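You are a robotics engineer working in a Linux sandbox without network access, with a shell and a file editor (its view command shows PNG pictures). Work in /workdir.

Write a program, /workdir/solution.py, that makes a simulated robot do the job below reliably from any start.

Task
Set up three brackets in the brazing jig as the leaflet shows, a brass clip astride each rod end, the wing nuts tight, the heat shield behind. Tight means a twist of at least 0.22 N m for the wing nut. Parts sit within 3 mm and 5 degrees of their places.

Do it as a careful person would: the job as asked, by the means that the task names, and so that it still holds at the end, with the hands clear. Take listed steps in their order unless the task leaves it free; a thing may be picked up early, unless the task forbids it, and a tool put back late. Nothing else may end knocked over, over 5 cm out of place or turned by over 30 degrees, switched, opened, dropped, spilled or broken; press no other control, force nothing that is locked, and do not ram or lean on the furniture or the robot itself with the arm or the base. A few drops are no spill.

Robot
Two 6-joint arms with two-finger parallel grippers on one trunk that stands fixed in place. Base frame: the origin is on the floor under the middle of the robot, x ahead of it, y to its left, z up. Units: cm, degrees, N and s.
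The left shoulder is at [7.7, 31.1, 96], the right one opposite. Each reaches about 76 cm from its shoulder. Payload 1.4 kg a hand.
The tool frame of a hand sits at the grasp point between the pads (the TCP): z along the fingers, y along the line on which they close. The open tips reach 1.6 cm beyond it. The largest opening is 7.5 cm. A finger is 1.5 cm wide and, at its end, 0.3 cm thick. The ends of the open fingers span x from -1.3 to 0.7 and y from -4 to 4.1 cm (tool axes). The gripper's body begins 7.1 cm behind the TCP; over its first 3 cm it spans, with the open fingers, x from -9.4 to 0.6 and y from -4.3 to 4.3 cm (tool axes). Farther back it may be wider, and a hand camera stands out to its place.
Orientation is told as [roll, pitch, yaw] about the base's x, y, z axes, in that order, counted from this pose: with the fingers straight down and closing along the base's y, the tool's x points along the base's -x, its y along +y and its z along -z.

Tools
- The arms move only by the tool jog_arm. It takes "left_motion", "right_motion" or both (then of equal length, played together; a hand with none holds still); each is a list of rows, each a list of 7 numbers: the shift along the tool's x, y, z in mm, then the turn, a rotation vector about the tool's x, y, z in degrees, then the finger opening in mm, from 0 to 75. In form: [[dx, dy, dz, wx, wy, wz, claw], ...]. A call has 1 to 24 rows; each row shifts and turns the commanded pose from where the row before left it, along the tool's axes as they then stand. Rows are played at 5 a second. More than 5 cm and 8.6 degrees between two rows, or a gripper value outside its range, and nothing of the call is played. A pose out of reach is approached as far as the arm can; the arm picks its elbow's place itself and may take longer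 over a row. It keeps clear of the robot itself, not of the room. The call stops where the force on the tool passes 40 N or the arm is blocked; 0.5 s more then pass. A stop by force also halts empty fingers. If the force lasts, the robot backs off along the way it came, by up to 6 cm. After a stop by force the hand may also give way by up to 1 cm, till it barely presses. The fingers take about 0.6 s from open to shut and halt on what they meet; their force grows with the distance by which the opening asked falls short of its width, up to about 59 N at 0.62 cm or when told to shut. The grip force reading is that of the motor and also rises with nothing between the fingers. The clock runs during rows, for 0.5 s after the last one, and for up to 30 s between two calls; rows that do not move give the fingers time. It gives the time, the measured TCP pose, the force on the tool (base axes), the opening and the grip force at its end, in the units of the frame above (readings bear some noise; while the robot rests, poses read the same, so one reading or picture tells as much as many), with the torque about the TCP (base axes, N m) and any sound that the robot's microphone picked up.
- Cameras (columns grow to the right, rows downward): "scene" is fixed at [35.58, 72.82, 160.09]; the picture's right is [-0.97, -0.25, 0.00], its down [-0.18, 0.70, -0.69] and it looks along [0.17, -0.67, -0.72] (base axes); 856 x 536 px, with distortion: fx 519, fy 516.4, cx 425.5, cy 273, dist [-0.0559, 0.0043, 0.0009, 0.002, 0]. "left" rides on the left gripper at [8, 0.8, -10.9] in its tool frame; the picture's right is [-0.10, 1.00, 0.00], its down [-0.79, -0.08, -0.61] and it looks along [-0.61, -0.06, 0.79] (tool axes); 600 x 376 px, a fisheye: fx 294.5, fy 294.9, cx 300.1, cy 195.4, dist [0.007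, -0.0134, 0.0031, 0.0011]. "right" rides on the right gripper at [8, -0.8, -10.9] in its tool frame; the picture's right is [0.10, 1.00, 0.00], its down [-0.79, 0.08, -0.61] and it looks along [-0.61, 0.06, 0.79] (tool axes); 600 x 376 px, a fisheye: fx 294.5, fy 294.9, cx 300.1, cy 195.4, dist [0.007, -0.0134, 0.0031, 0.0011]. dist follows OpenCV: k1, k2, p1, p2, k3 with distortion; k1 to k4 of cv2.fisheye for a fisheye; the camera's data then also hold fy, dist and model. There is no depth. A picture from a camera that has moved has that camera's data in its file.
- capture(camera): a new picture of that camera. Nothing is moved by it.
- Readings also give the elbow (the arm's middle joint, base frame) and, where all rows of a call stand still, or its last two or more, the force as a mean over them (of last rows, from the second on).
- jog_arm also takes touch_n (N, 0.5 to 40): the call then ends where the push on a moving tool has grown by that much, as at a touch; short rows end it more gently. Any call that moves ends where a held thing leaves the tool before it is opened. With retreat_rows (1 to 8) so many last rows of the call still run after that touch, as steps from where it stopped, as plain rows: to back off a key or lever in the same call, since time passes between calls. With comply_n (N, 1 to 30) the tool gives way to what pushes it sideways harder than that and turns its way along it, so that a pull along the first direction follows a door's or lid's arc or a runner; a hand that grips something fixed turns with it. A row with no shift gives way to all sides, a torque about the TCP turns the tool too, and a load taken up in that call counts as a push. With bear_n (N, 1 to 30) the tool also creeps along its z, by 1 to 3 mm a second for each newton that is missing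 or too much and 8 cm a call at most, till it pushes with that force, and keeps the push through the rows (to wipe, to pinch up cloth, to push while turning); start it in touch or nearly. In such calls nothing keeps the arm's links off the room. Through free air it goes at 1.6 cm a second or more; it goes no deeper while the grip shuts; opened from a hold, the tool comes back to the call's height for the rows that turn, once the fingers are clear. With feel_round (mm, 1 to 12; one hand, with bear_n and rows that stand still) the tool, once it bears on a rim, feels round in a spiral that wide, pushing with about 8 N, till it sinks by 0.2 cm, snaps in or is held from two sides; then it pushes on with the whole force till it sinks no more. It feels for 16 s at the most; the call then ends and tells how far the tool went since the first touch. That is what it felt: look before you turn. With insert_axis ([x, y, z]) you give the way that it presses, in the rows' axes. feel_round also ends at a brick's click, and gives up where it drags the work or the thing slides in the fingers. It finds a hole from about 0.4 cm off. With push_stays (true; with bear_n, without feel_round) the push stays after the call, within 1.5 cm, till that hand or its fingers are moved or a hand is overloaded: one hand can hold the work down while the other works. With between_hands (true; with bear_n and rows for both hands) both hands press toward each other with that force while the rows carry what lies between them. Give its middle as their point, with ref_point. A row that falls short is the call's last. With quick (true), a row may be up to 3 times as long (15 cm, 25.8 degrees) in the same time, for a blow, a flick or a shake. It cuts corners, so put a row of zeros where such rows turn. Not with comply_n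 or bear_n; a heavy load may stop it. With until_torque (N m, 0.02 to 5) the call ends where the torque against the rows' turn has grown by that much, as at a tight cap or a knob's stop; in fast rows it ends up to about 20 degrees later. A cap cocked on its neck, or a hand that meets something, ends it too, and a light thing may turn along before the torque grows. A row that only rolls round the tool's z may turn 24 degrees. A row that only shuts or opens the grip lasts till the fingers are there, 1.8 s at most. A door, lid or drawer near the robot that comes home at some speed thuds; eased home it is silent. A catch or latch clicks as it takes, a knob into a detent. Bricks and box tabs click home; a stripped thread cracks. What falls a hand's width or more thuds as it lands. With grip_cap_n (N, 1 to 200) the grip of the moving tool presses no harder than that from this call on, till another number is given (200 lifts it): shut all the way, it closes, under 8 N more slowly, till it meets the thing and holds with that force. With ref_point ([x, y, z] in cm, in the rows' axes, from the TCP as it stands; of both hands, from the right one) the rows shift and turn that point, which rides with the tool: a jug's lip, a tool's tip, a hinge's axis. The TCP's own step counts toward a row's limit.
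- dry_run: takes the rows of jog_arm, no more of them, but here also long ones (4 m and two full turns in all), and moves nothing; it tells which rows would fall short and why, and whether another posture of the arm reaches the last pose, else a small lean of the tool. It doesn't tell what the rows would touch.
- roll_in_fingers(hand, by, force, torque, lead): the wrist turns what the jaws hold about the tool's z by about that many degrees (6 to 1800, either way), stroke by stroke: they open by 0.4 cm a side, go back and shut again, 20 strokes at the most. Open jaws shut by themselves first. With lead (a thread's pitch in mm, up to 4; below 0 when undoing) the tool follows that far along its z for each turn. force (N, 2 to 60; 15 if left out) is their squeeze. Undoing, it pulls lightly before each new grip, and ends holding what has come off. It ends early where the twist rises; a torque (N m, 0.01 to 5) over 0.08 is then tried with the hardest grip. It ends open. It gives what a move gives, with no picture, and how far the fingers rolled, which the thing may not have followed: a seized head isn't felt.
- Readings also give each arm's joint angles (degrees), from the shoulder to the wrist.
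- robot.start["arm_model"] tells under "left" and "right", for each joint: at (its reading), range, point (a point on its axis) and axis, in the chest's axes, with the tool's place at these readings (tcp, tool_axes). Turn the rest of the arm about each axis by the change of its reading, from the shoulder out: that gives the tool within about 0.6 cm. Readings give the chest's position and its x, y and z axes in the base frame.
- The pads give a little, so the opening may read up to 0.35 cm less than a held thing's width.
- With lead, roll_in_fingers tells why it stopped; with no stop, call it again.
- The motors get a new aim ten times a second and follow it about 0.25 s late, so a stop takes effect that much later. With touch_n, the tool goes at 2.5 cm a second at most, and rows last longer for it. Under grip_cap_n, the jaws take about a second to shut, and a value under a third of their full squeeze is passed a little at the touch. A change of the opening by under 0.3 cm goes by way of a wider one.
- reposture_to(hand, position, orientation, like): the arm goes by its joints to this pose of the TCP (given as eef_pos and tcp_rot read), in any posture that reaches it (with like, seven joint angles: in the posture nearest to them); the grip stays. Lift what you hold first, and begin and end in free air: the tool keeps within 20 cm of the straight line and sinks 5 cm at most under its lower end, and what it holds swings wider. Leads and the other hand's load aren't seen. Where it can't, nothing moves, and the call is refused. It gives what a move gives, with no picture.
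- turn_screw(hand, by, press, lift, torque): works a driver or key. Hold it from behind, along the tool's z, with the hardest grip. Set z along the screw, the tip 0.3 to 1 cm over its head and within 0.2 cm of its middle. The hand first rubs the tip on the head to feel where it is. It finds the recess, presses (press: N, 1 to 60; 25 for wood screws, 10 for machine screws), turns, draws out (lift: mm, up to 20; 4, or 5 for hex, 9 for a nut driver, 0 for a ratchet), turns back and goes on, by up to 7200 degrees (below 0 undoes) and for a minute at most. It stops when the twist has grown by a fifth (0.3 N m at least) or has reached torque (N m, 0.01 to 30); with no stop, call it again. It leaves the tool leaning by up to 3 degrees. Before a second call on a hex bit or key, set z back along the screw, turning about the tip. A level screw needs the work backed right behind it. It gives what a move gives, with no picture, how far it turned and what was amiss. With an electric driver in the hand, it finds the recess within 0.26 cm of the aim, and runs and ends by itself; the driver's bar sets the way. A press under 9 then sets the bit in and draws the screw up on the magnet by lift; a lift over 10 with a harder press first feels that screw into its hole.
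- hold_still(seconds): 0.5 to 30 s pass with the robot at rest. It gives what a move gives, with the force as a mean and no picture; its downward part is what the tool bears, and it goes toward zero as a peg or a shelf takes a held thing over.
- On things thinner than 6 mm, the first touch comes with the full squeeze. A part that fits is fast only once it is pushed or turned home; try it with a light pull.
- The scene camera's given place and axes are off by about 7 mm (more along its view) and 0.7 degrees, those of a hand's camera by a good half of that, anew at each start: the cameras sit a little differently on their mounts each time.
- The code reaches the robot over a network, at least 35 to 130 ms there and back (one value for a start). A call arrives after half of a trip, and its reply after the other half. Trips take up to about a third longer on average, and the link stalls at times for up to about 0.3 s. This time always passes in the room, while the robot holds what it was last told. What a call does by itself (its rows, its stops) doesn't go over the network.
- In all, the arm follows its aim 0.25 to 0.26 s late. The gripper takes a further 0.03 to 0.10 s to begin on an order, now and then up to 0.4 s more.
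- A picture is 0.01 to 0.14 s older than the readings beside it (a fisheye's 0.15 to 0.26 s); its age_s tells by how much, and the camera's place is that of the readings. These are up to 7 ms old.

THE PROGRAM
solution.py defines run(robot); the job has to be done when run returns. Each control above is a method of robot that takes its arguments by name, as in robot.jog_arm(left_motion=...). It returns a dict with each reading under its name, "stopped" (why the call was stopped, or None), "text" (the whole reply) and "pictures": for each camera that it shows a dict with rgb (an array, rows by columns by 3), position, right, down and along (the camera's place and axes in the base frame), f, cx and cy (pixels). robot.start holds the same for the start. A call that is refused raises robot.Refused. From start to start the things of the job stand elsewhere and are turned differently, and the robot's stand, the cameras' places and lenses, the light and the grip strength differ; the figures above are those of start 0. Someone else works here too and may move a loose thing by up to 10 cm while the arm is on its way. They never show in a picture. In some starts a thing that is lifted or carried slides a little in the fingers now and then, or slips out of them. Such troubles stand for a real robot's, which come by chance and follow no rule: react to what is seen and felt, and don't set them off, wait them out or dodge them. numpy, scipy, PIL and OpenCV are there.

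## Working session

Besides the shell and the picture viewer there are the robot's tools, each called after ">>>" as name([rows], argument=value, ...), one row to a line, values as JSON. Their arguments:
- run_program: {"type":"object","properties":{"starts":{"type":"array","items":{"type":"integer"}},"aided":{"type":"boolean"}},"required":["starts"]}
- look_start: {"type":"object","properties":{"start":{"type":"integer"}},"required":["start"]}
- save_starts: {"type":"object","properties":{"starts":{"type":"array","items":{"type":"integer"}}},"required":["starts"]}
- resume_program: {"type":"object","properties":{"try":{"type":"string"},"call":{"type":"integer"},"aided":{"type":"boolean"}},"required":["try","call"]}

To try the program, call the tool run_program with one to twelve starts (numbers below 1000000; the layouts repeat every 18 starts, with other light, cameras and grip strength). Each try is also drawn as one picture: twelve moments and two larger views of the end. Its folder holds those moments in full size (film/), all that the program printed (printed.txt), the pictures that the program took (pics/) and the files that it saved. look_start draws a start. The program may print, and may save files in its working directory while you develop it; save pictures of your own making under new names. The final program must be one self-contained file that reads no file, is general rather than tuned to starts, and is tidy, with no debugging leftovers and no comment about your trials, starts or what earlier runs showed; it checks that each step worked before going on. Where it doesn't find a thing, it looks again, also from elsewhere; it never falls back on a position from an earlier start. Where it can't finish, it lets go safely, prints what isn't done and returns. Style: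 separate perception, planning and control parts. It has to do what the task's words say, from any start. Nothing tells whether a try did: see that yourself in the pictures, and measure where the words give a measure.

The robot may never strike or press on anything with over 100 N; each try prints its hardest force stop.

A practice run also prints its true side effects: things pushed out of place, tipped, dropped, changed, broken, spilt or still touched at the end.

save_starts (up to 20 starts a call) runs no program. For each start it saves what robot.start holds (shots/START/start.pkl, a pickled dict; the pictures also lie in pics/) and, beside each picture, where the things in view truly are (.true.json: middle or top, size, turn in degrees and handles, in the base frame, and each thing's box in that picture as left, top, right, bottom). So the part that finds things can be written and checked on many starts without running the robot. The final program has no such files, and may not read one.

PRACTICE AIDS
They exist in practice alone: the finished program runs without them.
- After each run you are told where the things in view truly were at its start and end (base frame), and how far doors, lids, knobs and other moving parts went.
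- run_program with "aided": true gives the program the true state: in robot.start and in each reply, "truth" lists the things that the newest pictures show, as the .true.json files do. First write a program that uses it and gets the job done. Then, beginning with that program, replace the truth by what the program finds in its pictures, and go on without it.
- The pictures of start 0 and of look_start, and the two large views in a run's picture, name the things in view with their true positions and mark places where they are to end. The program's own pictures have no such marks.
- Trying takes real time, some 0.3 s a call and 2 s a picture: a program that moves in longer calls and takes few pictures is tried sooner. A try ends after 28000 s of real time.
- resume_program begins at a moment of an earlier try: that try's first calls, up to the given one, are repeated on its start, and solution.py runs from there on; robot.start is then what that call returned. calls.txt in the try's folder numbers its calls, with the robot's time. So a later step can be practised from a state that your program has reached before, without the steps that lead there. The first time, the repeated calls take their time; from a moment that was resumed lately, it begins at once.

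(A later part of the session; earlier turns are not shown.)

```bash
cd /workdir; cat src/c_vision.py src/d_belief.py
```

```text
# =============================================================================
# Perception: pictures, and fitting the edges of known shapes to them
# =============================================================================

class Picture:
    """One camera picture with its lens."""

    DIRECTIONS = 8

    def __init__(self, data):
        self.rgb = np.asarray(data["rgb"], np.float32)
        self.focal = np.array([data["f"], data.get("fy", data["f"])], float)
        self.centre = np.array([data["cx"], data["cy"]], float)
        self.dist = np.asarray(data.get("dist", np.zeros(5)), float)
        self.fisheye = data.get("model") == "fisheye"
        axes = Rotation.from_matrix(np.array([data["right"], data["down"], data["along"]], float).T)
        self.told = pose(data["position"], axes.as_matrix())
        self.size = np.array(self.rgb.shape[1::-1])
        self.rgb *= 170.0 / max(np.percentile(self.rgb.max(2), 90), 30.0)
        self.smooth = cv2.GaussianBlur(self.rgb, (0, 0), 0.6)
        self.slopes = [cv2.Sobel(self.smooth, cv2.CV_32F, *order, scale=0.125) for order in ((1, 0), (0, 1))]
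        self._ridges = {}

    def pixels(self, points):
        """Where points of the camera's frame show."""
        x, y, z = np.moveaxis(points, -1, 0)
        k = self.dist.tolist()
        if self.fisheye:
            radius = np.maximum(np.hypot(x, y), 1e-9)
            angle = np.arctan2(radius, z)
            a = angle * angle
            scale = angle * (1 + a * (k[0] + a * (k[1] + a * (k[2] + a * k[3])))) / radius
            return np.stack([x * scale, y * scale], -1) * self.focal + self.centre
        x, y = x / np.maximum(z, 1e-3), y / np.maximum(z, 1e-3)
        a = np.minimum(x * x + y * y, 2.0)
        scale = 1 + a * (k[0] + a * (k[1] + a * k[4]))
        return np.stack([x * scale + 2 * k[2] * x * y + k[3] * (a + 2 * x * x),
                         y * scale + 2 * k[3] * x * y + k[2] * (a + 2 * y * y)], -1) * self.focal + self.centre

    def covers(self, pixels, margin=3.0):
        inside = ((pixels > margin) & (pixels < self.size - 1 - margin)).all(-1)
        if self.fisheye:
            inside &= np.linalg.norm(pixels - self.centre, axis=-1) < 1.0 * self.focal[0] - margin
        return inside

    @staticmethod
    def sample(image, pixels):
        maps = pixels.astype(np.float32)
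        return cv2.remap(image, maps[..., 0], maps[..., 1], cv2.INTER_LINEAR, borderMode=cv2.BORDER_REPLICATE)

    def without(self, strokes):
        """The picture with its edges wiped out along some strokes (pairs of pixels)."""
        mask, rest = np.ones(self.rgb.shape[:2], np.uint8), copy.copy(self)
        cv2.polylines(mask, list(np.rint(strokes).astype(np.int32)), False, 0, 3)
        rest.slopes, rest._ridges = [slope * mask[..., None] for slope in self.slopes], {}
        return rest

    def ridges(self, blur):
        """For each of some directions, how much of an edge across it lies near each pixel."""
        if not self._ridges:
            light = cv2.GaussianBlur(self.smooth.mean(2), (0, 0), 2.0) + 40.0
            gx, gy = self.slopes
            xx, xy, yy = (cv2.transform(a * b, np.ones((1, 3))) for a, b in ((gx, gx), (gx, gy), (gy, gy)))
            blind = ~self.covers(np.moveaxis(np.indices(self.size[::-1])[::-1], 0, -1))
            self._ridges[0] = []
            for angle in np.arange(self.DIRECTIONS) * math.pi / self.DIRECTIONS:
                c, s = math.cos(angle), math.sin(angle)
                across = np.maximum(c * c * xx + 2 * c * s * xy + s * s * yy, 0)
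                edge = np.maximum(np.sqrt(across) - 1.5 * np.sqrt(np.maximum(xx + yy - across, 0)), 0) / light
                edge = edge / (edge + 0.06)
                edge[blind] = 0
                self._ridges[0].append(edge - 0.7 * cv2.blur(edge, (25, 25)))
        if blur not in self._ridges:
            self._ridges[blur] = np.array([cv2.GaussianBlur(edge, (0, 0), blur) for edge in self._ridges[0]])
        return self._ridges[blur]


class Outline:
    """The edge points of some bodies that a picture should show.

    bodies and screens list (shape, pose) in a frame of the caller's choice, and camera is the
    camera's pose in that frame. Screens only hide things; share tells how much of the outline is
    in view. A step is a shift of the bodies and a turn about the middle of the points.
    """

    MODEL_ERROR = 0.03

    def __init__(self, picture, camera, bodies, screens=()):
        self.picture, self.view = picture, inverse(camera)
        eye = camera[:3, 3]
        columns = []
        for shape, where in bodies:
            points, tangents, one, two, sharp, shade, length = shape.samples
            to_eye = unit(carry(inverse(where), eye) - points)
            faces = np.c_[(one * to_eye).sum(1), (two * to_eye).sum(1)]
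            rim = (faces > 0).sum(1) == 1
            seen = rim | (sharp & (faces.min(1) > 0.08))
            turn = where[:3, :3].T
            columns.append((carry(where, points[seen]), tangents[seen] @ turn, (one + two)[seen] @ turn,
                            (shade * rim)[seen], length[seen]))
        columns = [np.concatenate(column) for column in zip(*columns)]
        ahead = carry(self.view, columns[0])
        keep = np.flatnonzero(picture.covers(picture.pixels(ahead)) & (ahead[:, 2] > 1))
        shares = [len(keep) / len(ahead)]
        for group, slack in ((bodies, 0.03), (screens, -0.05)):
            before = max(len(keep), 1)
            for shape, where in group:
                back = inverse(where)
                keep = keep[~shape.hides(carry(back, eye), carry(back, columns[0][keep]), slack)]
            shares.append(len(keep) / before)
        self.share = shares[0] * shares[2]
        self.points, self.tangents, self.outward, self.shade, self.lengths = (column[keep] for column in columns)
        self.middle = self.points.mean(0) if len(keep) else np.zeros(3)
        self.place(np.zeros(6))

    def motion(self, step):
        """A step as a change of pose."""
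        return pose(self.middle) @ step_pose(step) @ pose(-self.middle)

    def place(self, step):
        """Find the points' pixels and normals after a step, and how a further step moves them."""
        view = self.view @ self.motion(step)
        ahead = carry(view, self.points)
        self.pixels = self.picture.pixels(ahead)
        slopes = (self.picture.pixels(ahead[:, None] + 0.01 * view[:3, :3].T) - self.pixels[:, None]) / 0.01
        along, out = (np.einsum("nk,nkp->np", vectors, slopes) for vectors in (self.tangents, self.outward))
        self.normals = unit(along)[:, ::-1] * (1, -1)
        self.normals *= np.where((self.normals * out).sum(1) < 0, -1, 1)[:, None]
        self.strokes = self.pixels[:, None] + (along * self.lengths[:, None])[:, None] * [[-0.5], [0.5]]
        self.weights = np.minimum(np.linalg.norm(along, axis=1) * self.lengths / 4.0, 1.0)
        self.size = self.weights.sum()
        self.slack = np.hypot(1.0, self.MODEL_ERROR * self.picture.focal[0] / np.linalg.norm(ahead, axis=1))
        pull = np.einsum("nkp,np->nk", slopes, self.normals / self.slack[:, None])
        self.rows = np.c_[pull, np.radians(np.cross(self.points - self.middle, pull))]

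    def measure(self, span):
        """How far along its normal each point finds an edge (in units of its slack), and how clear that is (0 to 1)."""
        picture = self.picture
        steps = np.arange(-math.ceil(span) - 1, math.ceil(span) + 1.1, 0.5)
        spots = self.pixels[:, None] + steps[:, None] * (self.normals * self.slack[:, None])[:, None]
        gx, gy = (picture.sample(s, spots) for s in picture.slopes)
        nx, ny = self.normals[:, 0, None, None], self.normals[:, 1, None, None]
        across, along = gx * nx + gy * ny, gy * nx - gx * ny
        strength = np.linalg.norm(across, axis=2)
        light = picture.sample(picture.smooth, spots).mean(2) + 40.0
        clear = np.maximum(strength - np.linalg.norm(along, axis=2), 0) / light
        clear[across.sum(2) * self.shade[:, None] > 0] = 0
        clear = clear / (clear + 0.05)
        peak = (strength[:, 1:-1] >= strength[:, :-2]) & (strength[:, 1:-1] > strength[:, 2:])
        merit = peak * clear[:, 1:-1] * np.exp(-0.5 * (steps[1:-1] / (0.6 * span)) ** 2)
        rows, best = np.arange(len(spots)), merit.argmax(1) + 1
        before, at, after = (strength[rows, best + k] for k in (-1, 0, 1))
        offsets = steps[best] + 0.25 * np.clip((before - after) / np.minimum(before - 2 * at + after, -1e-6), -1, 1)
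        return offsets, clear[rows, best] * (merit.max(1) > 0)

    def support(self):
        """For each point, how well the picture bears it out (0 to 1)."""
        offsets, clear = self.measure(2.5)
        return np.minimum(clear / 0.5, 1) * np.exp(-0.5 * offsets ** 2)

    def match(self, steps, blur, most=100):
        """How well the picture's edges match after each of many steps, or of many plain shifts."""
        picture, turn = self.picture, self.view[:3, :3]
        chosen = np.searchsorted(np.cumsum(self.weights) / self.size, (np.arange(most) + 0.5) / most)
        angles = np.arctan2(self.normals[chosen, 1], self.normals[chosen, 0])
        layers = np.round(angles / math.pi * picture.DIRECTIONS).astype(int) % picture.DIRECTIONS
        arms = (self.points[chosen] - self.middle).astype(np.float32)
        maps, scores = picture.ridges(blur), []
        for part in np.array_split(steps, 1 + len(steps) // 1000):
            turns = turn @ Rotation.from_rotvec(part[:, 3:], degrees=True).as_matrix() if part.shape[1] > 3 else turn[None]
            points = arms @ turns.transpose(0, 2, 1).astype(np.float32)
            points = points + carry(self.view, self.middle + part[:, :3]).astype(np.float32)[:, None]
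            spots = np.clip(np.rint(picture.pixels(points)), 0, picture.size - 1).astype(int)
            scores.append(maps[layers, spots[..., 1], spots[..., 0]].mean(1))
        return np.concatenate(scores)

    def guesses(self, spread, count):
        """Some distinct steps that match well, given the covariance of the step."""
        moves = np.sqrt(self.weights / self.size)[:, None] * self.rows
        metric = moves.T @ moves
        doubt = math.sqrt(np.trace(metric @ spread))
        if doubt < 1.0 or not count:
            return []
        blurs = (4.0, 4.0, 2.0, 2.0, 1.0) if doubt > 6 and self.size > 40 else (2.0, 2.0, 1.0, 1.0)
        random = np.random.default_rng(0)
        normal = random.normal(size=(int(np.clip(60 * doubt ** 2, 300, 5000)), 6))
        steps = 1.3 * normal @ np.linalg.cholesky(spread + 1e-9 * np.eye(6)).T
        scores = self.match(steps, blurs[0], 60) - 0.001 * (normal ** 2).sum(1)
        # What is still in doubt once the outline is placed to within a few pixels.
        rest = spread - spread @ np.linalg.solve(metric @ spread + (2 * blurs[0]) ** 2 * np.eye(6), metric @ spread)
        found = []
        for _ in range(count if doubt > 3 else 1):
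            step, cloud = steps[scores.argmax()], (rest + rest.T) / 2
            scores[np.einsum("ni,ij,nj->n", steps - step, metric, steps - step) < (2 * blurs[0]) ** 2] = -np.inf
            for blur in blurs:
                tries = np.r_[[step], random.multivariate_normal(step, cloud, 200)]
                best = tries[np.argsort(-self.match(tries, blur, 80))[:16]]
                step, cloud = best.mean(0), 0.8 * np.cov(best.T) + 0.2 * cloud
            found.append(step)
        return found


class Fit:
    """Where a picture shows some bodies that were expected, within a covariance, at their given poses.

    motion takes them from there to where they are seen. information and pull tell, for steps
    about the anchor, how firmly the picture holds them there and which way it still draws them.
    """

    EDGE_NOISE = 0.6
    MODEL_NOISE = 0.02

    def __init__(self, picture, camera, bodies, screens, spread, motion):
        back = inverse(motion)
        self.outline = outline = Outline(picture, back @ camera, bodies, [(s, back @ w) for s, w in screens])
        self.support = self.merit = 0.0
        if outline.size < 4:
            return
        self.anchor = pose(outline.middle)
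        to_anchor = adjoint(inverse(self.anchor))
        spread = to_anchor @ spread @ to_anchor.T
        expected, step = pose_step(inverse(self.anchor) @ back @ self.anchor), np.zeros(6)
        for span in (4.0, 3.0, 3.0, 2.0, 2.0):
            offsets, clear = outline.measure(span)
            weights = outline.weights * clear / (1 + (offsets / (0.3 * span)) ** 2) ** 2 / self.EDGE_NOISE ** 2
            held = outline.rows.T @ (outline.rows * weights[:, None])
            pull = outline.rows.T @ (weights * offsets) + held @ step
            strain = np.linalg.solve(np.eye(6) + held @ spread, pull - held @ expected)
            step = expected + spread @ strain
            outline.place(step)
        extent = math.sqrt(((outline.points - outline.middle) ** 2).sum(1).mean())
        floor = np.repeat((self.MODEL_NOISE, math.degrees(self.MODEL_NOISE / extent)), 3) ** 2
        soften = np.linalg.inv(np.eye(6) + held * floor)
        self.motion = motion @ outline.motion(step)
        self.information, self.pull = soften @ held, soften @ (pull - held @ step)
        self.surprise = float(strain @ spread @ strain)
        self.support = float(outline.support() @ outline.weights / outline.size)
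        self.merit = self.support - 0.004 * self.surprise


def best_fit(picture, camera, bodies, screens, spread, guesses=3):
    """The best Fit from the expected pose and from some guesses; None if too little is in view."""
    outline = Outline(picture, camera, bodies, screens)
    if outline.size < 6:
        return None
    to_middle = adjoint(pose(-outline.middle))
    steps = [np.zeros(6)] + outline.guesses(to_middle @ spread @ to_middle.T, guesses)
    fits = [Fit(picture, camera, bodies, screens, spread, outline.motion(step)) for step in steps]
    return max(fits, key=lambda fit: fit.merit)


# =============================================================================
# Perception: one Kalman filter over the errors of the arms, the cameras and the things
# =============================================================================

def spread_of(shift, turn):
    """Covariance of a step, from standard deviations (one or three each) of its shift and turn."""
    return np.diag(np.r_[np.broadcast_to(shift, 3), np.broadcast_to(turn, 3)].astype(float) ** 2)


class Belief:
    """The joint covariance of the errors of all frames."""

    def __init__(self):
        self.frames = []
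        self.cov = np.zeros((0, 0))

    def join(self, frame):
        self.frames.append(frame)
        self.cov = np.pad(self.cov, (0, 6))
        return slice(len(self.cov) - 6, len(self.cov))

    def learn(self, frame, anchor, observer, seen, information, pull=np.zeros(6)):
        """Take in that an anchor on a frame has the pose seen in the frame of an observer."""
        total = np.zeros(len(self.cov))
        for _ in range(3):
            back = inverse(frame.pose @ anchor)
            rows = adjoint(back) @ (frame.twists() - observer.twists())
            gain = np.linalg.solve(np.eye(6) + rows @ self.cov @ rows.T @ information, rows @ self.cov).T
            miss = pose_step(back @ observer.pose @ seen)
            change = gain @ (information @ (miss + rows @ total) + pull) - total
            total += change
            for other in self.frames:
                other.correct(change[other.span])
            if np.abs(change).max() < 0.3:
                break
        self.cov -= gain @ information @ rows @ self.cov
        self.cov = (self.cov + self.cov.T) / 2


class Frame:
    """An uncertain pose in a parent frame; its error is a step in its own axes."""

    def __init__(self, belief, parent, local, spread):
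        self.belief, self.parent, self.local = belief, parent, local
        self.span = belief.join(self)
        belief.cov[self.span, self.span] = spread

    @property
    def pose(self):
        return self.local if self.parent is None else self.parent.pose @ self.local

    def correct(self, step):
        if step.any():
            self.local = self.local @ step_pose(step)

    def own_twists(self):
        return adjoint(self.pose)

    def twists(self):
        """How each error of the belief moves this frame, as a step in the base frame."""
        rows = np.zeros((6, len(self.belief.cov))) if self.parent is None else self.parent.twists()
        rows[:, self.span] = self.own_twists()
        return rows

    def spread(self, observer):
        """The covariance of this frame's pose against another's, in its own axes."""
        rows = adjoint(inverse(self.pose)) @ (self.twists() - observer.twists())
        return rows @ self.belief.cov @ rows.T

    def loosen(self, spread, axes=None, keep=1.0):
        """Allow for a chance motion, given about a pose of the base frame; keep is what stays of the old error."""
        to_own = np.eye(6) if axes is None else adjoint(inverse(self.pose) @ axes)
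        self.belief.cov[self.span] *= keep
        self.belief.cov[:, self.span] *= keep
        self.belief.cov[self.span, self.span] += to_own @ spread @ to_own.T

    def turn_axes(self, turn):
        """Give the frame other axes."""
        rows, cov = adjoint(inverse(turn)), self.belief.cov
        cov[self.span] = rows @ cov[self.span]
        cov[:, self.span] = cov[:, self.span] @ rows.T
        self.local = self.local @ turn

    def attach(self, parent):
        """Ride on another frame from now on."""
        rows, cov = adjoint(inverse(self.pose)) @ (self.twists() - parent.twists()), self.belief.cov
        cov[self.span] = rows @ cov
        cov[:, self.span] = cov @ rows.T
        self.local, self.parent = inverse(parent.pose) @ self.pose, parent

    def pin(self, where, spread, observer, axes=None):
        """Take in that the frame is at a pose, within a covariance about some axes, against an observer."""
        axes = where if axes is None else axes
        self.belief.learn(self, inverse(where) @ axes, observer, inverse(observer.pose) @ axes, np.linalg.inv(spread))


class Joints(Frame):
    """The tool as the joint readings give it; its errors are the offsets of those readings."""

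    def __init__(self, belief, base):
        super().__init__(belief, base, None, np.diag([0.5, 0.7, 0.7, 3.5, 3.5, 3.5]) ** 2)
        self.readings, self.offsets = np.zeros(6), np.zeros(6)
        self.correct(np.zeros(6))

    def correct(self, step):
        self.offsets = self.offsets + step
        self.local = tool_pose(self.readings + self.offsets)

    def own_twists(self):
        return adjoint(self.parent.pose) @ joint_twists(self.readings + self.offsets)


class Thing(Frame):
    """A part or a fixture."""

    def __init__(self, belief, parent, kind, local, spread):
        super().__init__(belief, parent, local, spread)
        self.kind, self.shape = kind, SHAPES[kind]
        self.seat, self.merits = None, []

    @property
    def centre(self):
        return carry(self.pose, self.shape.middle)

    @property
    def body(self):
        return self.shape, self.pose


class Hand:
    """What is believed of one arm: where its tool and camera truly are at given readings."""

    PLAY = spread_of(0.08, 0.22)
    BEND = spread_of(0.3, 0.7)

    def __init__(self, belief, floor, side, start):
        self.side = side
        self.base = Frame(belief, floor, pose(SHOULDERS[side]), spread_of((1.5, 1.5, 1.0), (0.4, 0.4, 0.8)))
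        self.joints = Joints(belief, self.base)
        self.tool = Frame(belief, self.joints, np.eye(4), self.PLAY)
        self.take(start)
        mount = inverse(self.tool.pose) @ Picture(start["pictures"][side]).told
        self.camera = Frame(belief, self.tool, mount, spread_of(0.45, 0.45))

    def take(self, reply):
        """Take the readings of a reply. The play of the joints changes as they move."""
        turn = Rotation.from_euler("xyz", reply[self.side + "_tcp_rot"], degrees=True).as_matrix() @ DOWN
        readings = solve_joints(pose(reply[self.side + "_eef_pos"] - SHOULDERS[self.side], turn))[0]
        moved = np.linalg.norm(readings - self.joints.readings)
        keep = math.exp(-moved / 15.0 - min(moved, 0.5) / 10.0)
        self.tool.local = step_pose(keep * pose_step(self.tool.local))
        self.tool.loosen((1 - keep ** 2) * self.PLAY, keep=keep)
        self.joints.readings = readings
        self.joints.correct(np.zeros(6))
        self.opening = reply[self.side + "_gripper_width"]

    def tool_at(self, readings):
        return self.base.pose @ tool_pose(readings + self.joints.offsets) @ self.tool.local

    def readings_for(self, tools):
        """The readings at which the tool truly has a pose (or many), and the room left to the arm's limits."""
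        joints, slack = solve_joints(inverse(self.base.pose) @ tools @ inverse(self.tool.local))
        readings = joints - self.joints.offsets
        return readings, room_to_limits(readings, slack)
```

```bash
cd /workdir; cat src/e_world.py
```

```text
# =============================================================================
# Perception: the things on the table
# =============================================================================

class Terrain:
    """The height of the highest body over each spot of the table."""

    CELL = 0.1
    FIRST, COUNT = np.array([100, -800]), np.array([900, 1600])

    def __init__(self, bodies, below=None):
        self.heights = np.full(self.COUNT, TABLE, np.float32) if below is None else below.heights.copy()
        for shape, where in bodies:
            for cells, _, top in shape.columns(where, self.CELL):
                index = self.index(cells)
                self.heights[index] = np.maximum(self.heights[index], top)
        self._widened = {0: self.heights}

    def index(self, cells):
        return tuple(np.moveaxis(np.clip(cells - self.FIRST, 0, self.COUNT - 1), -1, 0))

    def at(self, points, margin=0.0):
        """The greatest height within a margin of each point."""
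        cells = round(margin / self.CELL)
        if cells not in self._widened:
            disc = cv2.getStructuringElement(cv2.MORPH_ELLIPSE if cells < 6 else cv2.MORPH_RECT, (2 * cells + 1,) * 2)
            self._widened[cells] = cv2.dilate(self.heights, disc)
        return self._widened[cells][self.index(np.rint(points[..., :2] / self.CELL).astype(int))]

    def rest(self, shape, where):
        """The pose in which a body comes to lie when it is let down from a pose."""
        for _ in range(3):
            points, middle = shape.underside(where, 0.1 if shape.radius < 4 else 0.2), carry(where, shape.middle)
            arms = np.c_[np.ones(len(points)), points[:, :2] - middle[:2]]
            lift, along_x, along_y = linprog((1, 0, 0), -arms, points[:, 2] - self.at(points),
                                             bounds=[(None, None), (-0.2, 0.2), (-0.2, 0.2)]).x
            lean = step_pose(np.r_[0, 0, 0, np.degrees([along_y, -along_x, 0])])[:3, :3]
            where = shifted(turned(where, lean, middle), lift * Z)
            if math.hypot(along_x, along_y) < 0.02:
                break
        return where


def reddish(colours):
    red, green, blue = np.moveaxis(colours, -1, 0)
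    return (red > 1.9 * green) & (red > 1.9 * blue) & (red > 30)


def alike(kind, a, b, shift, turn):
    """Whether two poses of a part differ by less than a shift and a turn."""
    near = np.linalg.norm(carry(a, SHAPES[kind].middle) - carry(b, SHAPES[kind].middle)) < shift
    return near and any(angle_between(a @ flat_pose(0, 0, 0, yaw), b) < turn for yaw in range(0, 360, KINDS[kind][1]))


def lying_spread(where, shift, turn):
    """Covariance, in its own axes, of a part that may be shifted and turned on what it lies on."""
    to_own = adjoint(pose(turn=where[:3, :3].T))
    return to_own @ spread_of((shift, shift, 0.08), (1.5, 1.5, turn)) @ to_own.T


class View:
    """A picture and the hand whose camera took it."""

    def __init__(self, data, hand):
        self.picture, self.camera, self.hand = Picture(data), hand.camera, hand

    def hand_bodies(self):
        return hand_bodies(self.hand.tool.pose, self.hand.opening)

    def pixels(self, points):
        """Where points of the base frame show, and whether they are in the picture."""
        ahead = carry(inverse(self.camera.pose), points)
        pixels = self.picture.pixels(ahead)
        return pixels, self.picture.covers(pixels) & (ahead[..., 2] > 1)

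    def range_to(self, point):
        return float(np.linalg.norm(self.camera.pose[:3, 3] - point))


class World:
    """Everything that has been found, kept up to date from pictures."""

    def __init__(self, start):
        self.belief = Belief()
        self.floor = Frame(self.belief, None, np.eye(4), spread_of(0, 0))
        self.hands = {side: Hand(self.belief, self.floor, side, start) for side in SHOULDERS}
        self.things = []

    def all(self, *kinds):
        return [thing for thing in self.things if thing.kind in kinds]

    @property
    def jig(self):
        return self.all("jig")[0]

    def add(self, kind, where, spread, parent=None):
        parent = parent or self.floor
        self.things.append(Thing(self.belief, parent, kind, inverse(parent.pose) @ where, spread))
        return self.things[-1]

    def terrain(self, without=()):
        lying = [thing for thing in self.things if thing not in without and not self.is_held(thing)]
        return Terrain([thing.body for thing in lying])

    def is_held(self, thing):
        return any(thing.parent is hand.tool for hand in self.hands.values())

    def take_hold(self, hand, thing, square=None):
        """The fingers have closed on a part; square is the tool's pose on it if both pads lie flat."""
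        tool = hand.tool
        thing.seat = None
        thing.attach(tool)
        thing.loosen(spread_of((0.04, 0.4, 0.04), (6.0, 0.7, 6.0)), tool.pose)
        if square is not None:
            held = turned(thing.pose, rot(Z, yaw_of(tool.pose @ inverse(thing.pose @ square))), thing.centre)
            thing.local = inverse(tool.pose) @ held
            thing.pin(tool.pose @ inverse(square), spread_of((5.0, 0.02, 5.0), (0.3, 30.0, 0.3)), tool, tool.pose)

    def let_go(self, thing, parent):
        thing.attach(parent)
        thing.loosen(spread_of(0.08, 1.0), pose(thing.centre))

    # ---- following what is known ----

    def screens(self, view, centre, radius, without=()):
        """The bodies that may hide something in a ball from a camera."""
        eye = view.camera.pose[:3, 3]
        ray, found = unit(centre - eye), view.hand_bodies()
        for thing in self.things:
            offset = thing.centre - eye
            along = np.clip(offset @ ray, 0, view.range_to(centre))
            if thing not in without and np.linalg.norm(offset - along * ray) < radius + thing.shape.radius:
                found.append(thing.body)
        return found

    def fit(self, view, where, bodies, spread, without=(), guesses=3):
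        """Fit bodies that belong to a pose, given the covariance of that pose against the camera."""
        shape, first = bodies[0]
        screens = self.screens(view, carry(first, shape.middle), shape.radius, without)
        back = inverse(where)
        return best_fit(view.picture, back @ view.camera.pose, [(s, back @ w) for s, w in bodies],
                        [(s, back @ w) for s, w in screens], spread, guesses)

    def take_fit(self, view, frame, where, fit):
        seen = inverse(view.camera.pose) @ where @ fit.motion @ fit.anchor
        self.belief.learn(frame, fit.anchor, view.camera, seen, fit.information, fit.pull)

    def match(self, view, thing, extra=0.0):
        """The fit of a thing in a view, given some more doubt than the belief has."""
        return self.fit(view, thing.pose, [thing.body], thing.spread(view.camera) + extra, [thing], 5)

    def follow(self, view, thing, enough=0.45):
        """Correct the belief by where a view shows a thing. Gives the fit, or None if it is out of view."""
        fit = self.match(view, thing)
        if fit is not None and fit.merit > enough:
            self.take_fit(view, thing, thing.pose, fit)
        return fit

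    def follow_fingers(self, view):
        """Correct the camera's place on the hand by where it sees the fingers."""
        tool = view.hand.tool
        held = [(thing.shape, thing.local) for thing in self.things if thing.parent is tool]
        *fingers, palm = hand_bodies(np.eye(4), view.hand.opening)
        fit = best_fit(view.picture, view.camera.local, fingers, held + [palm], tool.spread(view.camera), 5)
        if fit is not None and fit.merit > 0.4:
            self.take_fit(view, tool, tool.pose, fit)
        return fit and fit.merit

    def follow_fixtures(self, view):
        """Correct the belief by the jig and the boards that are near. A load may have bent the arm further than usual."""
        tool = view.hand.tool
        fixtures = sorted(self.all("jig", "sheet board", "rod board"), key=lambda thing: view.range_to(thing.centre))
        for thing in fixtures:
            fit = self.match(view, thing) if view.range_to(thing.centre) < 55 else None
            if fit is not None and thing is fixtures[0] and fit.outline.size > 40:
                to_own = adjoint(inverse(thing.pose) @ tool.pose)
                wider = self.match(view, thing, to_own @ Hand.BEND @ to_own.T)
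                note("fix", thing.kind, fit.merit, wider.merit)
                if wider.merit > fit.merit + 0.04:
                    tool.loosen(Hand.BEND)
                    fit = wider
            if fit is not None and fit.merit > 0.55:
                self.take_fit(view, thing, thing.pose, fit)

    def follow_parts(self, view):
        """Correct the loose parts that a view shows, and forget those that are plainly not there."""
        for thing in self.all(*KINDS):
            if thing.seat is None and not self.is_held(thing) and view.range_to(thing.centre) < 40:
                fit = self.follow(view, thing, 0.5)
                if fit is not None and fit.outline.share > 0.7:
                    thing.merits.append(fit.merit)
                    if fit.merit < 0.42:
                        self.things.remove(thing)

    # ---- finding what is not known ----

    def find_fixture(self, view, kind, height, xs, ys, yaws):
        """Find the jig or a board anywhere in a region of the table."""
        def bodies(where):
            return [(SHAPES[kind], where)] + [(SHAPES["shield"], where @ IN_HOLDERS)] * (kind == "sheet board")

        tile, best, found = 12.0, [], []
        shifts = grid((tile / 2, tile / 2, 0), 0.5)
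        screens = [thing.body for thing in self.things] + view.hand_bodies()
        for x, y, yaw in itertools.product(np.arange(*xs, tile) + tile / 2, np.arange(*ys, tile) + tile / 2, yaws):
            where = flat_pose(x, y, height, yaw)
            outline = Outline(view.picture, view.camera.pose, bodies(where), screens)
            if outline.size > 30:
                scores = outline.match(shifts, 2.0)
                best.append((scores.max(), shifted(where, shifts[scores.argmax()])))
        for _, where in sorted(best, key=lambda pair: -pair[0])[:6]:
            spread = spread_of((0.5, 0.5, 0.02), (0.05, 0.05, 1.5)) + self.blur_at(view, where)
            fit = self.fit(view, where, bodies(where), spread)
            if fit is not None and fit.merit > 0.55 and fit.outline.share > 0.4:
                found.append((fit, where))
        if found:
            fit, where = max(found, key=lambda pair: pair[0].merit)
            thing = self.add(kind, where, spread_of((3.0, 3.0, 0.02), (0.05, 0.05, 5.0 if len(yaws) > 1 else 0.3)))
            self.take_fit(view, thing, where, fit)
            if kind == "sheet board":
                self.add("shield", thing.pose @ IN_HOLDERS, spread_of((0.05, 0.5, 0.02), (0.1, 0.5, 0.3)), thing)
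        return bool(found)

    def blur_at(self, view, where):
        """How unsure it is where a camera shows a pose of the base frame."""
        back = adjoint(inverse(where))
        return back @ self.floor.spread(view.camera) @ back.T

    def candidates(self, view, kind, terrain, middle, spans, attitudes, raised=0.0):
        """Poses in a region at which a part of a kind matches the picture's edges best."""
        shape, found = SHAPES[kind], []
        tile = min(5.0, 2 * max(spans))
        tiles = grid((*np.maximum(np.array(spans) - tile / 2, 0), 0), tile) + (*middle[:2], 0)
        for spot in tiles:
            spot[2] = terrain.at(spot) + raised
            cell = view.range_to(spot) / view.picture.focal[0]
            blur = 1.0 if shape.radius < 12 * cell else 2.0
            shifts = grid((tile / 2, tile / 2, 0), max(1.2 * blur * cell, shape.radius / 20))
            tops = spot + shifts
            tops[:, 2] = terrain.at(tops) + raised + min(shape.middle[2], 0.7)
            pixels, shown = view.pixels(tops)
            if kind == "strap":
                shown &= reddish(view.picture.sample(cv2.dilate(view.picture.smooth, None), pixels[None])[0])
            if not shown.any():
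                continue
            shifts = shifts[shown]
            for index, attitude in enumerate(attitudes):
                period = KINDS[kind][1] if index == 0 else 360
                for yaw in np.arange(0, period, np.clip(60 / shape.radius, 6, 20)):
                    where = pose(turn=rot(Z, yaw) @ attitude)
                    feet = carry(where, shape.samples[0][::max(1, len(shape.samples[0]) // 40)])
                    where[:3, 3] = spot - (*carry(where, shape.middle)[:2], feet[:, 2].min())
                    outline = Outline(view.picture, view.camera.pose, [(shape, where)])
                    if outline.size > 4:
                        feet = feet + where[:3, 3] + shifts[:, None] * (1, 1, 0)
                        shifts[:, 2] = (terrain.at(feet) - feet[..., 2]).max(1) + raised
                        scores = outline.match(shifts, blur, 40)
                        found.append((scores.max(), index, shifted(where, shifts[scores.argmax()])))
        return sorted(found, key=lambda row: -row[0])

    def unexplained(self, view, without=()):
        """A view with the edges of the fingers and of all known things wiped out."""
        *fingers, palm = view.hand_bodies()
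        bodies = [thing.body for thing in self.things if thing not in without and thing.kind != "pedestal"] + fingers
        rest = copy.copy(view)
        rest.picture = view.picture.without(Outline(view.picture, view.camera.pose, bodies, [palm]).strokes)
        return rest

    def sightings(self, view, kind, middle, spans, attitudes, without=(), tries=10):
        """Fits of parts of a kind in a region that no known thing explains, the best first, with their poses."""
        shape, terrain, rest = SHAPES[kind], self.terrain(without), self.unexplained(view, without)
        found = []
        for raised in (0.9, 0.0) if kind == "sheet" and len(attitudes) > 1 else (0.9 * (kind == "sheet"),):
            tried = []
            for _, _, where in self.candidates(rest, kind, terrain, middle, spans, attitudes, raised):
                if len(tried) < tries and not any(alike(kind, where, other, 0.3 + 0.1 * shape.radius, 25) for other in tried):
                    tried.append(where)
            for where in tried:
                where = where if raised else terrain.rest(shape, where)
                fit = self.fit(rest, where, [(shape, where)], lying_spread(where, 0.3, 8.0), without, 0)
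                if fit is not None and fit.outline.share > 0.6:
                    found.append((fit, where))
        return sorted(found, key=lambda pair: -pair[0].merit)

    def discover(self, view, kind, middle, spans, attitudes):
        """Add the parts of a kind that a view shows in a region."""
        added, terrain = [], self.terrain()
        for fit, where in self.sightings(view, kind, middle, spans, attitudes):
            centre = carry(where @ fit.motion, SHAPES[kind].middle)
            crowded = any(np.linalg.norm(other.centre - centre) < 1.2 * other.shape.radius for other in self.all(kind))
            if fit.merit > (0.5 if kind == "rod" else 0.55) and not crowded:
                added.append(self.add(kind, where, lying_spread(where, 3.0, 20.0)))
                self.take_fit(view, added[-1], where, fit)
                added[-1].merits.append(fit.merit)
                if kind == "sheet" and terrain.at(centre) < centre[2] - 0.6:
                    self.add("pedestal", added[-1].pose, spread_of(0, 0), self.all("sheet board")[0])
        return added

    def reconsider(self, view, thing):
        """Check from near by whether a loose part lies otherwise than was thought; forget it if it is gone."""
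        kind, fit = thing.kind, self.follow(view, thing, 0.5)
        merit = fit.merit if fit else 0.0
        if merit < 0.7 or kind == "clip":
            for other, where in self.sightings(view, kind, thing.centre, (0.5, 0.5), KINDS[kind][2], [thing])[:1]:
                if other.merit > max(merit + 0.03, 0.55):
                    turn = min((flat_pose(0, 0, 0, yaw) for yaw in range(0, 360, KINDS[kind][1])),
                               key=lambda turn: angle_between(where @ turn, thing.pose))
                    thing.local = inverse(thing.parent.pose) @ where
                    thing.loosen(lying_spread(where, 3.0, 20.0), keep=0.0)
                    self.take_fit(view, thing, where, other)
                    thing.turn_axes(turn)
                    merit = other.merit
        if merit > 0.5:
            return True
        self.things.remove(thing)
        return False
```

```bash
cd /workdir; cat src/f_planning.py src/g_control.py
```

```text
# =============================================================================
# Planning: where the parts belong, how to hold them and which way to go
# =============================================================================

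def seats(kind):
    """The places of a kind of part in the jig's frame, the farthest from its board first."""
    if kind == "shield":
        return [flat_pose(FORK_X, 0, 0)]
    spots = {"sheet": [(-6.19, -0.07, 0.77)], "rod": [(-0.11, 0, 0.98)], "strap": [(0, 0, 1.19)], "nut": [(0, 0, 2.57)],
             "clip": [(-5.0, -2.42, 0.98), (-5.0, 2.42, 0.98)]}[kind]
    stations = STATIONS[::-1] if kind in ("sheet", "clip") else STATIONS
    return [flat_pose(x, station + y, z) for station in stations for x, y, z in spots]


def like_poses(kind, where):
    """The poses in which a part sits just as well."""
    step = 10 if kind == "nut" else KINDS[kind][1]
    return [where @ flat_pose(0, 0, 0, yaw) for yaw in range(0, 360, step)]


# Two opposite faces of a part: their normal, distance, extent along the part and in height, how far
# above the part's bottom the finger tips may end, and what is lost by choosing them.
Pinch = collections.namedtuple("Pinch", "axis width along heights depths cost")
PINCHES = {
    "sheet": [Pinch(X, 4.82, (-3.1, 4.9), (0, 0.2), (-0.45, 0.02), 0)],
    "rod": [Pinch(Y, 5.44, (-5.8, 3.1), (0.25, 0.35), (-0.35, 0.05), 0)],
    "clip": [Pinch(Y, 1.0, (-0.6, 0.6), (0, 0.7), (0.12,), 0), Pinch(X, 1.2, (-0.5, 0.5), (0, 0.82), (0.12,), 1.0)],
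    "strap": [Pinch(Y, 6.38, (-1, 1), (0, 1.38), (0.25,), 0),
              Pinch(X, 2.0, (-3.19, 3.19), (0.39, 1.38), (0.25, 0.6), 0.3)],
    "nut": [Pinch(Y, 1.7, (-0.02, 0.02), (0, 1.03), (0.15,), 0), Pinch(X, 3.82, (-0.19, 0.19), (1.19, 1.76), (0.7,), 1.5)],
}
PAD = np.array([(0.58, 0, 1.6), (-0.79, 0, 1.6), (-4.54, 0, -4.3), (0.7, 0, -4.3)])
SPARE = 0.55
Grasp = collections.namedtuple("Grasp", "tool width cost")


def hand_points():
    """Points on a finger, and on the palm and the camera with its stalk."""
    edges = FINGERS[1].samples[0]
    cells = np.round(edges / np.where(edges[:, 2:] > 0.3, 0.28, 0.9)).astype(int)
    finger = np.r_[FINGERS[1].pieces[0][3], edges[np.unique(cells, axis=0, return_index=True)[1]]]
    palm = np.r_[box(np.linspace(-9.4, 0.9, 6), np.linspace(-4.6, 4.6, 5), (-6.8,)), box((-9.4, 0.9), (-6, 0, 6), (-10, -14))]
    camera = np.array([8.6, 0.0, -11.7]) + grid((1, 1, 1), 1) * (1.1, 1.9, 1.1) @ rot(Y, 38)
    return finger, np.r_[palm, camera, box((2, 4, 6), (0,), (-11.5,))]


FINGER_POINTS, BODY_POINTS = hand_points()


def finger_points(openings):
    """Points on both fingers for one opening or many."""
    points = FINGER_POINTS + np.asarray(openings)[..., None, None] / 2 * Y
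    return np.concatenate([points, points * (1, -1, 1)], -2)


def carry_all(tools, points):
    return points @ tools[:, :3, :3].transpose(0, 2, 1) + tools[:, None, :3, 3]


def grasps_of(kind, up=Z):
    """Ways to hold a part that lies with the given direction of its own frame up."""
    shape, found = SHAPES[kind], []
    for pinch, sign in itertools.product(PINCHES[kind], (1, -1)):
        if abs(pinch.axis @ up) > 0.3:
            continue
        upward = unit(up - pinch.axis * (pinch.axis @ up))
        axes = np.array([np.cross(sign * pinch.axis, upward), sign * pinch.axis, upward]).T
        spans = box(np.linspace(*pinch.along, 2 + round(np.ptp(pinch.along) / 0.08)), (0,), np.linspace(*pinch.heights, 9))
        face = (spans[:, :1] * (X + Y - pinch.axis) + spans[:, 2:] * Z) @ axes
        bottom, middle = (shape.corners @ upward).min(), shape.middle @ axes[:, 0]
        ahead = np.arange(face[:, 0].min() - 0.6, face[:, 0].max() + 0.6, 0.1)
        for tilt, depth in itertools.product(range(-20, 56, 5), pinch.depths):
            pad = PAD @ leaning(0, tilt).T
            lowest = pad[pad[:, 2].argmin()]
            places = box(ahead, (0,), (bottom + depth,)) - lowest
            sides = unit(np.cross(np.roll(pad, -1, 0) - pad, Y))
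            sides *= np.sign(((pad.mean(0) - pad) * sides).sum(1))[:, None]
            inset = ((face - places[:, None]) @ sides.T - (pad * sides).sum(1)).min(2)
            cover = np.clip(inset / 0.25, 0, 1) + 1e-9
            centre = cover @ face / cover.sum(1)[:, None]
            width = np.sqrt((cover * ((face - centre[:, None]) ** 2).sum(2)).sum(1) / cover.sum(1))
            firm = np.minimum(width, 0.45) * cover.max(1) + 1e-6
            costs = pinch.cost + (0.15 + 0.07 * np.abs(centre[:, 0] - middle)) / firm + 0.3 * ((tilt - 25) / 30) ** 2
            bins = np.round((centre[:, 0] - middle) / 1.2)
            for index in (np.where(bins == which, costs, np.inf).argmin() for which in np.unique(bins)):
                if costs[index] < 8:
                    found.append(Grasp(pose(axes @ places[index], axes @ leaning(0, tilt)), pinch.width, costs[index]))
    return found


def opening_for(width):
    return np.minimum(np.asarray(width) + 2 * SPARE, 7.5)


def tool_costs(hand, terrain, tools, widths, openings):
    """How awkward each tool pose is for an arm that comes from above; infinite where it cannot be."""
    room = hand.readings_for(tools)[1]
    costs = np.full(len(tools), np.inf)
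    near = np.flatnonzero((room > 2) & (tools[:, 2, 2] < -0.5))
    for rows in np.array_split(near, 1 + len(near) // 2000):
        above = tools[rows].copy()
        above[:, 2, 3] += 2.5
        spare = np.minimum(room[rows], hand.readings_for(above)[1] + 2)
        body = carry_all(tools[rows], BODY_POINTS)
        clear = (body[..., 2] - terrain.at(body, 1.2)).min(1)
        good = (spare > 2) & (clear > 0.4) & (body[..., 0].min(1) > NEAREST)
        rows, spare, clear = rows[good], spare[good], clear[good]
        fingers = carry_all(tools[rows], np.concatenate([finger_points(widths[rows]), finger_points(openings[rows])], 1))
        tight, loose = ((fingers[..., 2] - terrain.at(fingers, margin)).min(1) for margin in (0.1, 0.4))
        costs[rows] = np.where(tight < 0, np.inf, 2.0 * (loose < 0) + 4.0 * np.maximum(1 - spare / 14, 0) ** 2
                               + np.maximum(1.4 - clear, 0))
    return costs


def slants(kind):
    """Turns (about the upright, then about the hand's way ahead) by which a hand may be off square at a part."""
    if kind != "sheet":
        return [(0, 0)]
    return [(0, 0)] + [(sign * skew, 0) for skew in (10, 20, 30, 38) for sign in (1, -1)]


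def slanted(tool, skew, roll):
    pivot = carry(tool, PAD[0])
    return turned(turned(tool, rot(unit(np.cross(tool[:3, 1], Z)), roll), pivot), rot(Z, skew), pivot)


Leg = collections.namedtuple("Leg", "side grasp tool opening goal cost")


class Carrier:
    """Finds how to bring a part to its seat, if need be by way of other spots and the other arm."""

    LEG_COST = 6.0

    def __init__(self, world, thing):
        self.world, self.thing = world, thing
        self.terrain = world.terrain(without=[thing])

    def rests(self):
        """Poses in which the part can be put down meanwhile."""
        world, kind = self.world, self.thing.kind
        if kind in ("sheet", "rod"):
            taken = [thing.seat for thing in world.all(kind)]
            return [world.jig.pose @ seat for index, seat in enumerate(seats(kind)) if index not in taken]
        low, high = self.thing.shape.corners.min(0) - 0.5, self.thing.shape.corners.max(0) + 0.5
        footprint = box(np.linspace(low[0], high[0], 9), np.linspace(low[1], high[1], 9), (0,))
        spots = [carry(world.jig.pose, box((-1.5, 1.5), (-5.75, 5.75, -15.3, 15.3), (0,)))]
        spots += [carry(board.pose, box((-9, -5, -1, 3), (-8, 0, 8), (0,))) for board in world.all("sheet board", "rod board")]
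        poses = [flat_pose(*spot, yaw) for spot in np.concatenate(spots) for yaw in range(0, 360, 20)]
        return [where for where in poses
                if np.abs(self.terrain.at(carry(where, footprint), 0.3) - where[2, 3]).max() < 0.15]

    def costs(self, hand, poses, grasps):
        """For each pose of the part and each grasp, the cost of the hand being there."""
        tools = np.array(poses)[:, None] @ np.array([grasp.tool for grasp in grasps])
        widths = np.tile([grasp.width for grasp in grasps], len(poses))
        return tool_costs(hand, self.terrain, tools.reshape(-1, 4, 4), widths, opening_for(widths)).reshape(len(poses), -1)

    def pick_costs(self, hand, grasps):
        """For each grasp the cost of taking the part as it lies, with the tool's pose and opening for that."""
        thing, options = self.thing, []
        widths = np.array([grasp.width for grasp in grasps])
        for skew, roll in slants(thing.kind):
            tools = np.array([slanted(thing.pose @ grasp.tool, skew, roll) for grasp in grasps])
            openings = opening_for(widths / math.cos(math.radians(skew)) + abs(math.tan(math.radians(skew))))
            costs = tool_costs(hand, self.terrain, tools, widths, openings) + (skew != 0) + (skew / 15) ** 2
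            options.append((costs, tools, openings))
        costs, tools, openings = (np.array(column) for column in zip(*options))
        best = costs.argmin(0), np.arange(len(grasps))
        return costs[best], tools[best], openings[best]

    def plan(self, seat, relays):
        """The first leg of the cheapest way to a seat, or None. A part that is held stays in that grasp."""
        thing, hands = self.thing, self.world.hands
        grasps = grasps_of(thing.kind)
        if tilt_of(thing.pose) > 15:
            grasps = grasps + grasps_of(thing.kind, thing.pose[2, :3])
        goals = like_poses(thing.kind, seat)
        poses = goals + (self.rests() if relays else [])
        to_go = np.r_[np.zeros(len(goals)), np.full(len(poses) - len(goals), np.inf)]
        own = np.array([grasp.cost for grasp in grasps]) + self.LEG_COST
        there = np.array([self.costs(hand, poses, grasps) for hand in hands.values()])
        for _ in range(2):
            onward = (there + to_go[:, None]).min(1) + own
            to_go = np.minimum(to_go, (there + onward[:, None]).min((0, 2)))
        legs = []
        for (side, hand), costs in zip(hands.items(), there):
            if thing.parent is hand.tool:
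                grasp = Grasp(inverse(thing.local), hand.opening, 0.0)
                totals = self.costs(hand, poses, [grasp])[:, 0] + to_go + self.LEG_COST
                legs.append(Leg(side, grasp, hand.tool.pose, hand.opening, poses[totals.argmin()], totals.min()))
            elif not self.world.is_held(thing):
                picks, tools, openings = self.pick_costs(hand, grasps)
                totals = costs + to_go[:, None] + own + picks
                goal, grasp = np.unravel_index(totals.argmin(), totals.shape)
                legs.append(Leg(side, grasps[grasp], tools[grasp], openings[grasp], poses[goal], totals.min()))
        best = min(legs, key=lambda leg: leg.cost)
        return best if np.isfinite(best.cost) else None

    def best(self, seat):
        """The first leg of a good way to a seat: straight there, unless that is awkward."""
        leg = self.plan(seat, False)
        return leg if leg is not None and leg.cost < 2 * self.LEG_COST else self.plan(seat, True)


def viewpoint(hand, terrain, target, near, turn=0.0, level=0.0):
    """A tool pose, not lower than a level, from which the camera sees a spot steeply and from about some way off."""
    mount, offset = hand.camera.local, target - hand.base.pose[:3, 3]
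    tools, costs = [], []
    for swing, tilt, off in itertools.product((0, -20, 20, -40, 40), range(-10, 55, 5), (10, 20)):
        axes = leaning(math.degrees(math.atan2(offset[1], offset[0])) + swing, tilt)
        ray = axes @ mount[:3, :3] @ rot(X, off) @ Z
        for way in near + np.arange(0, 25, 2.0):
            tools.append(pose(target - way * ray - axes @ mount[:3, 3], axes))
            costs.append(way / near / math.sqrt(max(-ray[2], 0.1)) + abs(swing - turn) / 60 - off / 50)
    tools = np.array(tools)
    points = carry_all(tools, np.r_[finger_points(7.5), BODY_POINTS])
    clear = (points[..., 2] - np.maximum(terrain.at(points, 2.5) + 2.5, level)).min(1) > 0
    good = clear & (hand.readings_for(tools)[1] > 5) & (points[..., 0].min(1) > NEAREST + 3)
    return tools[np.where(good, costs, np.inf).argmin()] if good.any() else None


def raised(hand, joints, level):
    """Joint angles that hold the tool straight above its place at a height, or drawn in if that is too far."""
    tool = hand.tool_at(joints)
    rise = level - tool[2, 3]
    inward = unit((hand.base.pose[:3, 3] - tool[:3, 3]) * (1, 1, 0))
    for draw in (0, 0.15, 0.3, 0.5, 0.8) if rise > 0 else ():
        found, room = hand.readings_for(shifted(tool, rise * (Z + draw * inward)))
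        if room > 0:
            return found
    return joints - (0, max(rise, 0) * 1.3, 0, 0, 0, 0)


def route(hand, terrain, start, goal, points):
    """Two poses of the arm between which it can swing from above one place to above another."""
    heights = [hand.tool_at(joints)[2, 3] for joints in (start, goal)]
    for level in np.arange(min(heights), 125, 2.5):
        first, last = (raised(hand, joints, level) for joints in (start, goal))
        count = 2 + round(np.abs(last - first).max() / 3)
        swept = carry_all(np.array([hand.tool_at(joints) for joints in np.linspace(first, last, count)]), points)
        if (swept[..., 2] - terrain.at(swept, 2.5)).min() > 2.0:
            break
    return first, last


# =============================================================================
# Control: moving an arm by its joints, and looking
# =============================================================================

class Arm:
    """Drives one arm. Its aim is kept as joint angles, since friction makes each joint trail on its own.

    A joint rests short of its aim by its lag, so the aim is led in the sense in which the joint is to move.
    """

    LAG = np.array([0.06, 0.25, 0.12, 0.68, 0.58, 0.65])
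    STIFFNESS = np.array([80.0, 80.0, 80.0, 10.0, 10.0, 10.0])
    PARKED = np.array([15.0, -25.0, 100.0, 75.0, 0.0, 0.0])
    FAST, BRISK, SLOW, GENTLE = 1.0, 0.5, 0.2, 0.07

    def __init__(self, robot, world, side):
        self.robot, self.world, self.side = robot, world, side
        self.hand = world.hands[side]
        self.aim, self.claw, self.reply = None, 7.5, None
        self.lead = np.zeros(6)
        self.parked = False

    @property
    def readings(self):
        return self.hand.joints.readings

    @property
    def tool(self):
        return self.hand.tool.pose

    @property
    def held(self):
        return next((thing for thing in self.world.things if thing.parent is self.hand.tool), None)

    def compliance(self, point):
        """How far a point that rides with the tool gives way for each newton."""
        twists = self.hand.joints.own_twists()
        levers = np.degrees(twists[:3]) + np.cross(twists[3:].T, point).T
        return levers / self.STIFFNESS @ levers.T / 100

    def take(self, reply):
        self.reply = reply
        for hand in self.world.hands.values():
            hand.take(reply)

    def reposture(self, joints):
        """Go straight to some joint angles; this also tells what the aim is."""
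        tool = tool_pose(joints)
        angles = Rotation.from_matrix(tool[:3, :3] @ DOWN.T).as_euler("xyz", degrees=True)
        self.take(self.robot.reposture_to(hand=self.side, position=(tool[:3, 3] + SHOULDERS[self.side]).tolist(),
                                          orientation=angles.tolist()))
        self.aim = np.array(joints, float)

    def play(self, aims, claw=None, **options):
        """Play one row for each aim, or more if it is far. Tells whether all were played."""
        self.claw = self.claw if claw is None else float(np.clip(claw, 0, 7.5))
        self.parked = False
        tools, longest = [tool_pose(self.aim)], 2.9 if options.get("quick") else 0.97
        for a, b in zip([self.aim, *aims], aims):
            pace = max(distance(tool_pose(a), tool_pose(b)) / 5.0, angle_between(tool_pose(a), tool_pose(b)) / 8.6)
            count = math.ceil(1.3 * pace / longest) if pace > longest else 1
            tools += [tool_pose(aim) for aim in np.linspace(a, b, count + 1)[1:]]
        rows = [[*(pose_step(inverse(a) @ b) * (10, 10, 10, 1, 1, 1)).tolist(), 10 * self.claw]
                for a, b in zip(tools, tools[1:])]
        for first in range(0, len(rows), 24):
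            self.take(self.robot.jog_arm(**{self.side + "_motion": rows[first:first + 24]}, **options))
            if self.reply["stopped"]:
                self.aim = self.readings.copy()
                return False
        self.aim = np.array(aims[-1], float)
        return True

    def glide(self, legs, claw=None):
        """Pass through (readings, speed) legs, easing in and out."""
        aims, last = [self.aim], self.readings
        for goal, speed in legs:
            share = np.clip((goal - last) / 1.0, -1, 1)
            self.lead = share * self.LAG + (1 - np.abs(share)) * self.lead
            tools = [tool_pose(last + (goal - last) * share) for share in np.linspace(0, 1, 7)]
            pace = max(max(distance(a, b) / 4.2, angle_between(a, b) / 7.4) for a, b in zip(tools, tools[1:]))
            count = max(1, math.ceil(6 * pace / speed))
            aims += [last + (goal - last) * k / count + self.lead for k in range(len(aims) > 1, count + 1)]
            last = goal
        ease = 4 if max(speed for _, speed in legs) > self.SLOW else 2
        aims = np.array([aims[0]] * (ease - 1) + aims + [aims[-1]] * (ease - 1))
        return self.play([aims[k:k + ease].mean(0) for k in range(1, len(aims) - ease + 1)], claw)

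    def line(self, start, tool, speed):
        """Legs that take the tool straight from where some readings have it to a pose."""
        first = self.hand.tool_at(start)
        count = math.ceil(max(distance(first, tool) / 4.0, 1))
        return [(self.hand.readings_for(between(first, tool, (k + 1) / count))[0], speed) for k in range(count)]

    def reach(self, tool, speed=SLOW, claw=None):
        return self.glide(self.line(self.readings, tool, speed), claw)

    def rise(self, height, claw=None):
        return self.reach(self.hand.tool_at(raised(self.hand, self.readings, self.tool[2, 3] + height)), claw=claw)

    def creep(self, shift, turn=UPRIGHT, pivot=(0, 0, 0)):
        """Move the aim by a small step, whatever the tool touches."""
        first = self.hand.tool_at(self.aim)
        last = shifted(turned(first, turn, np.array(pivot)), shift)
        count = 1 + math.ceil(max(distance(first, last) / 0.4, angle_between(first, last) / 2.5))
        return self.play([self.hand.readings_for(between(first, last, (k + 1) / count))[0] for k in range(count)])

    def sink(self, miss, entry, tolerance, press=0.8):
        """Go down in steps till miss(), the way that is left to a goal, has no depth; tell whether it got there.

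        It goes on below the height entry over the goal only when it is in line to within a tolerance.
        """
        pressed = 0.0
        for _ in range(14):
            way = miss()
            height, aside = -way[2], np.linalg.norm(way[:2])
            if height < 0.06 or pressed > press:
                break
            room = height - entry
            if room < -0.25:
                drop = min(height + 0.03, 0.9)
            elif aside < tolerance and room < 0.6:
                drop = min(height, max(room, 0) + 0.45)
            else:
                drop = np.clip(room - 0.25, 0.0, 0.8)
            if not self.creep(np.r_[0.6 * way[:2], -drop]):
                return False
            pressed += drop - (height + miss()[2])
            note("sink", -miss(), pressed)
        return -miss()[2] < 0.2

    def travel(self, tool, claw=None):
        """Rise, swing over everything and come down to a pose."""
        hand, goal, held = self.hand, self.hand.readings_for(tool)[0], self.held
        points = np.r_[finger_points(hand.opening), finger_points(claw or hand.opening), BODY_POINTS]
        if held:
            points = np.r_[points, carry(held.local, held.shape.samples[0][::5])]
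        first, last = route(hand, self.world.terrain(), self.readings, goal, points)
        legs = self.line(self.readings, hand.tool_at(first), self.BRISK) + [(last, self.FAST)]
        return self.glide(legs + self.line(last, tool, self.BRISK), claw)

    def park(self):
        """Go up and back, out of the other arm's way."""
        joints = self.PARKED * (1 if self.side == "left" else -1, 1, 1, 1, 1, 1)
        if not self.parked:
            if self.aim is not None:
                self.travel(self.hand.tool_at(joints))
            self.reposture(joints)
        self.parked = True

    def set_claw(self, claw):
        return self.play([self.aim] * 2, claw)

    def view(self):
        """Come to rest and take a picture."""
        self.take(self.robot.hold_still(seconds=0.5))
        return View(self.robot.capture(camera=self.side)["pictures"][self.side], self.hand)
```

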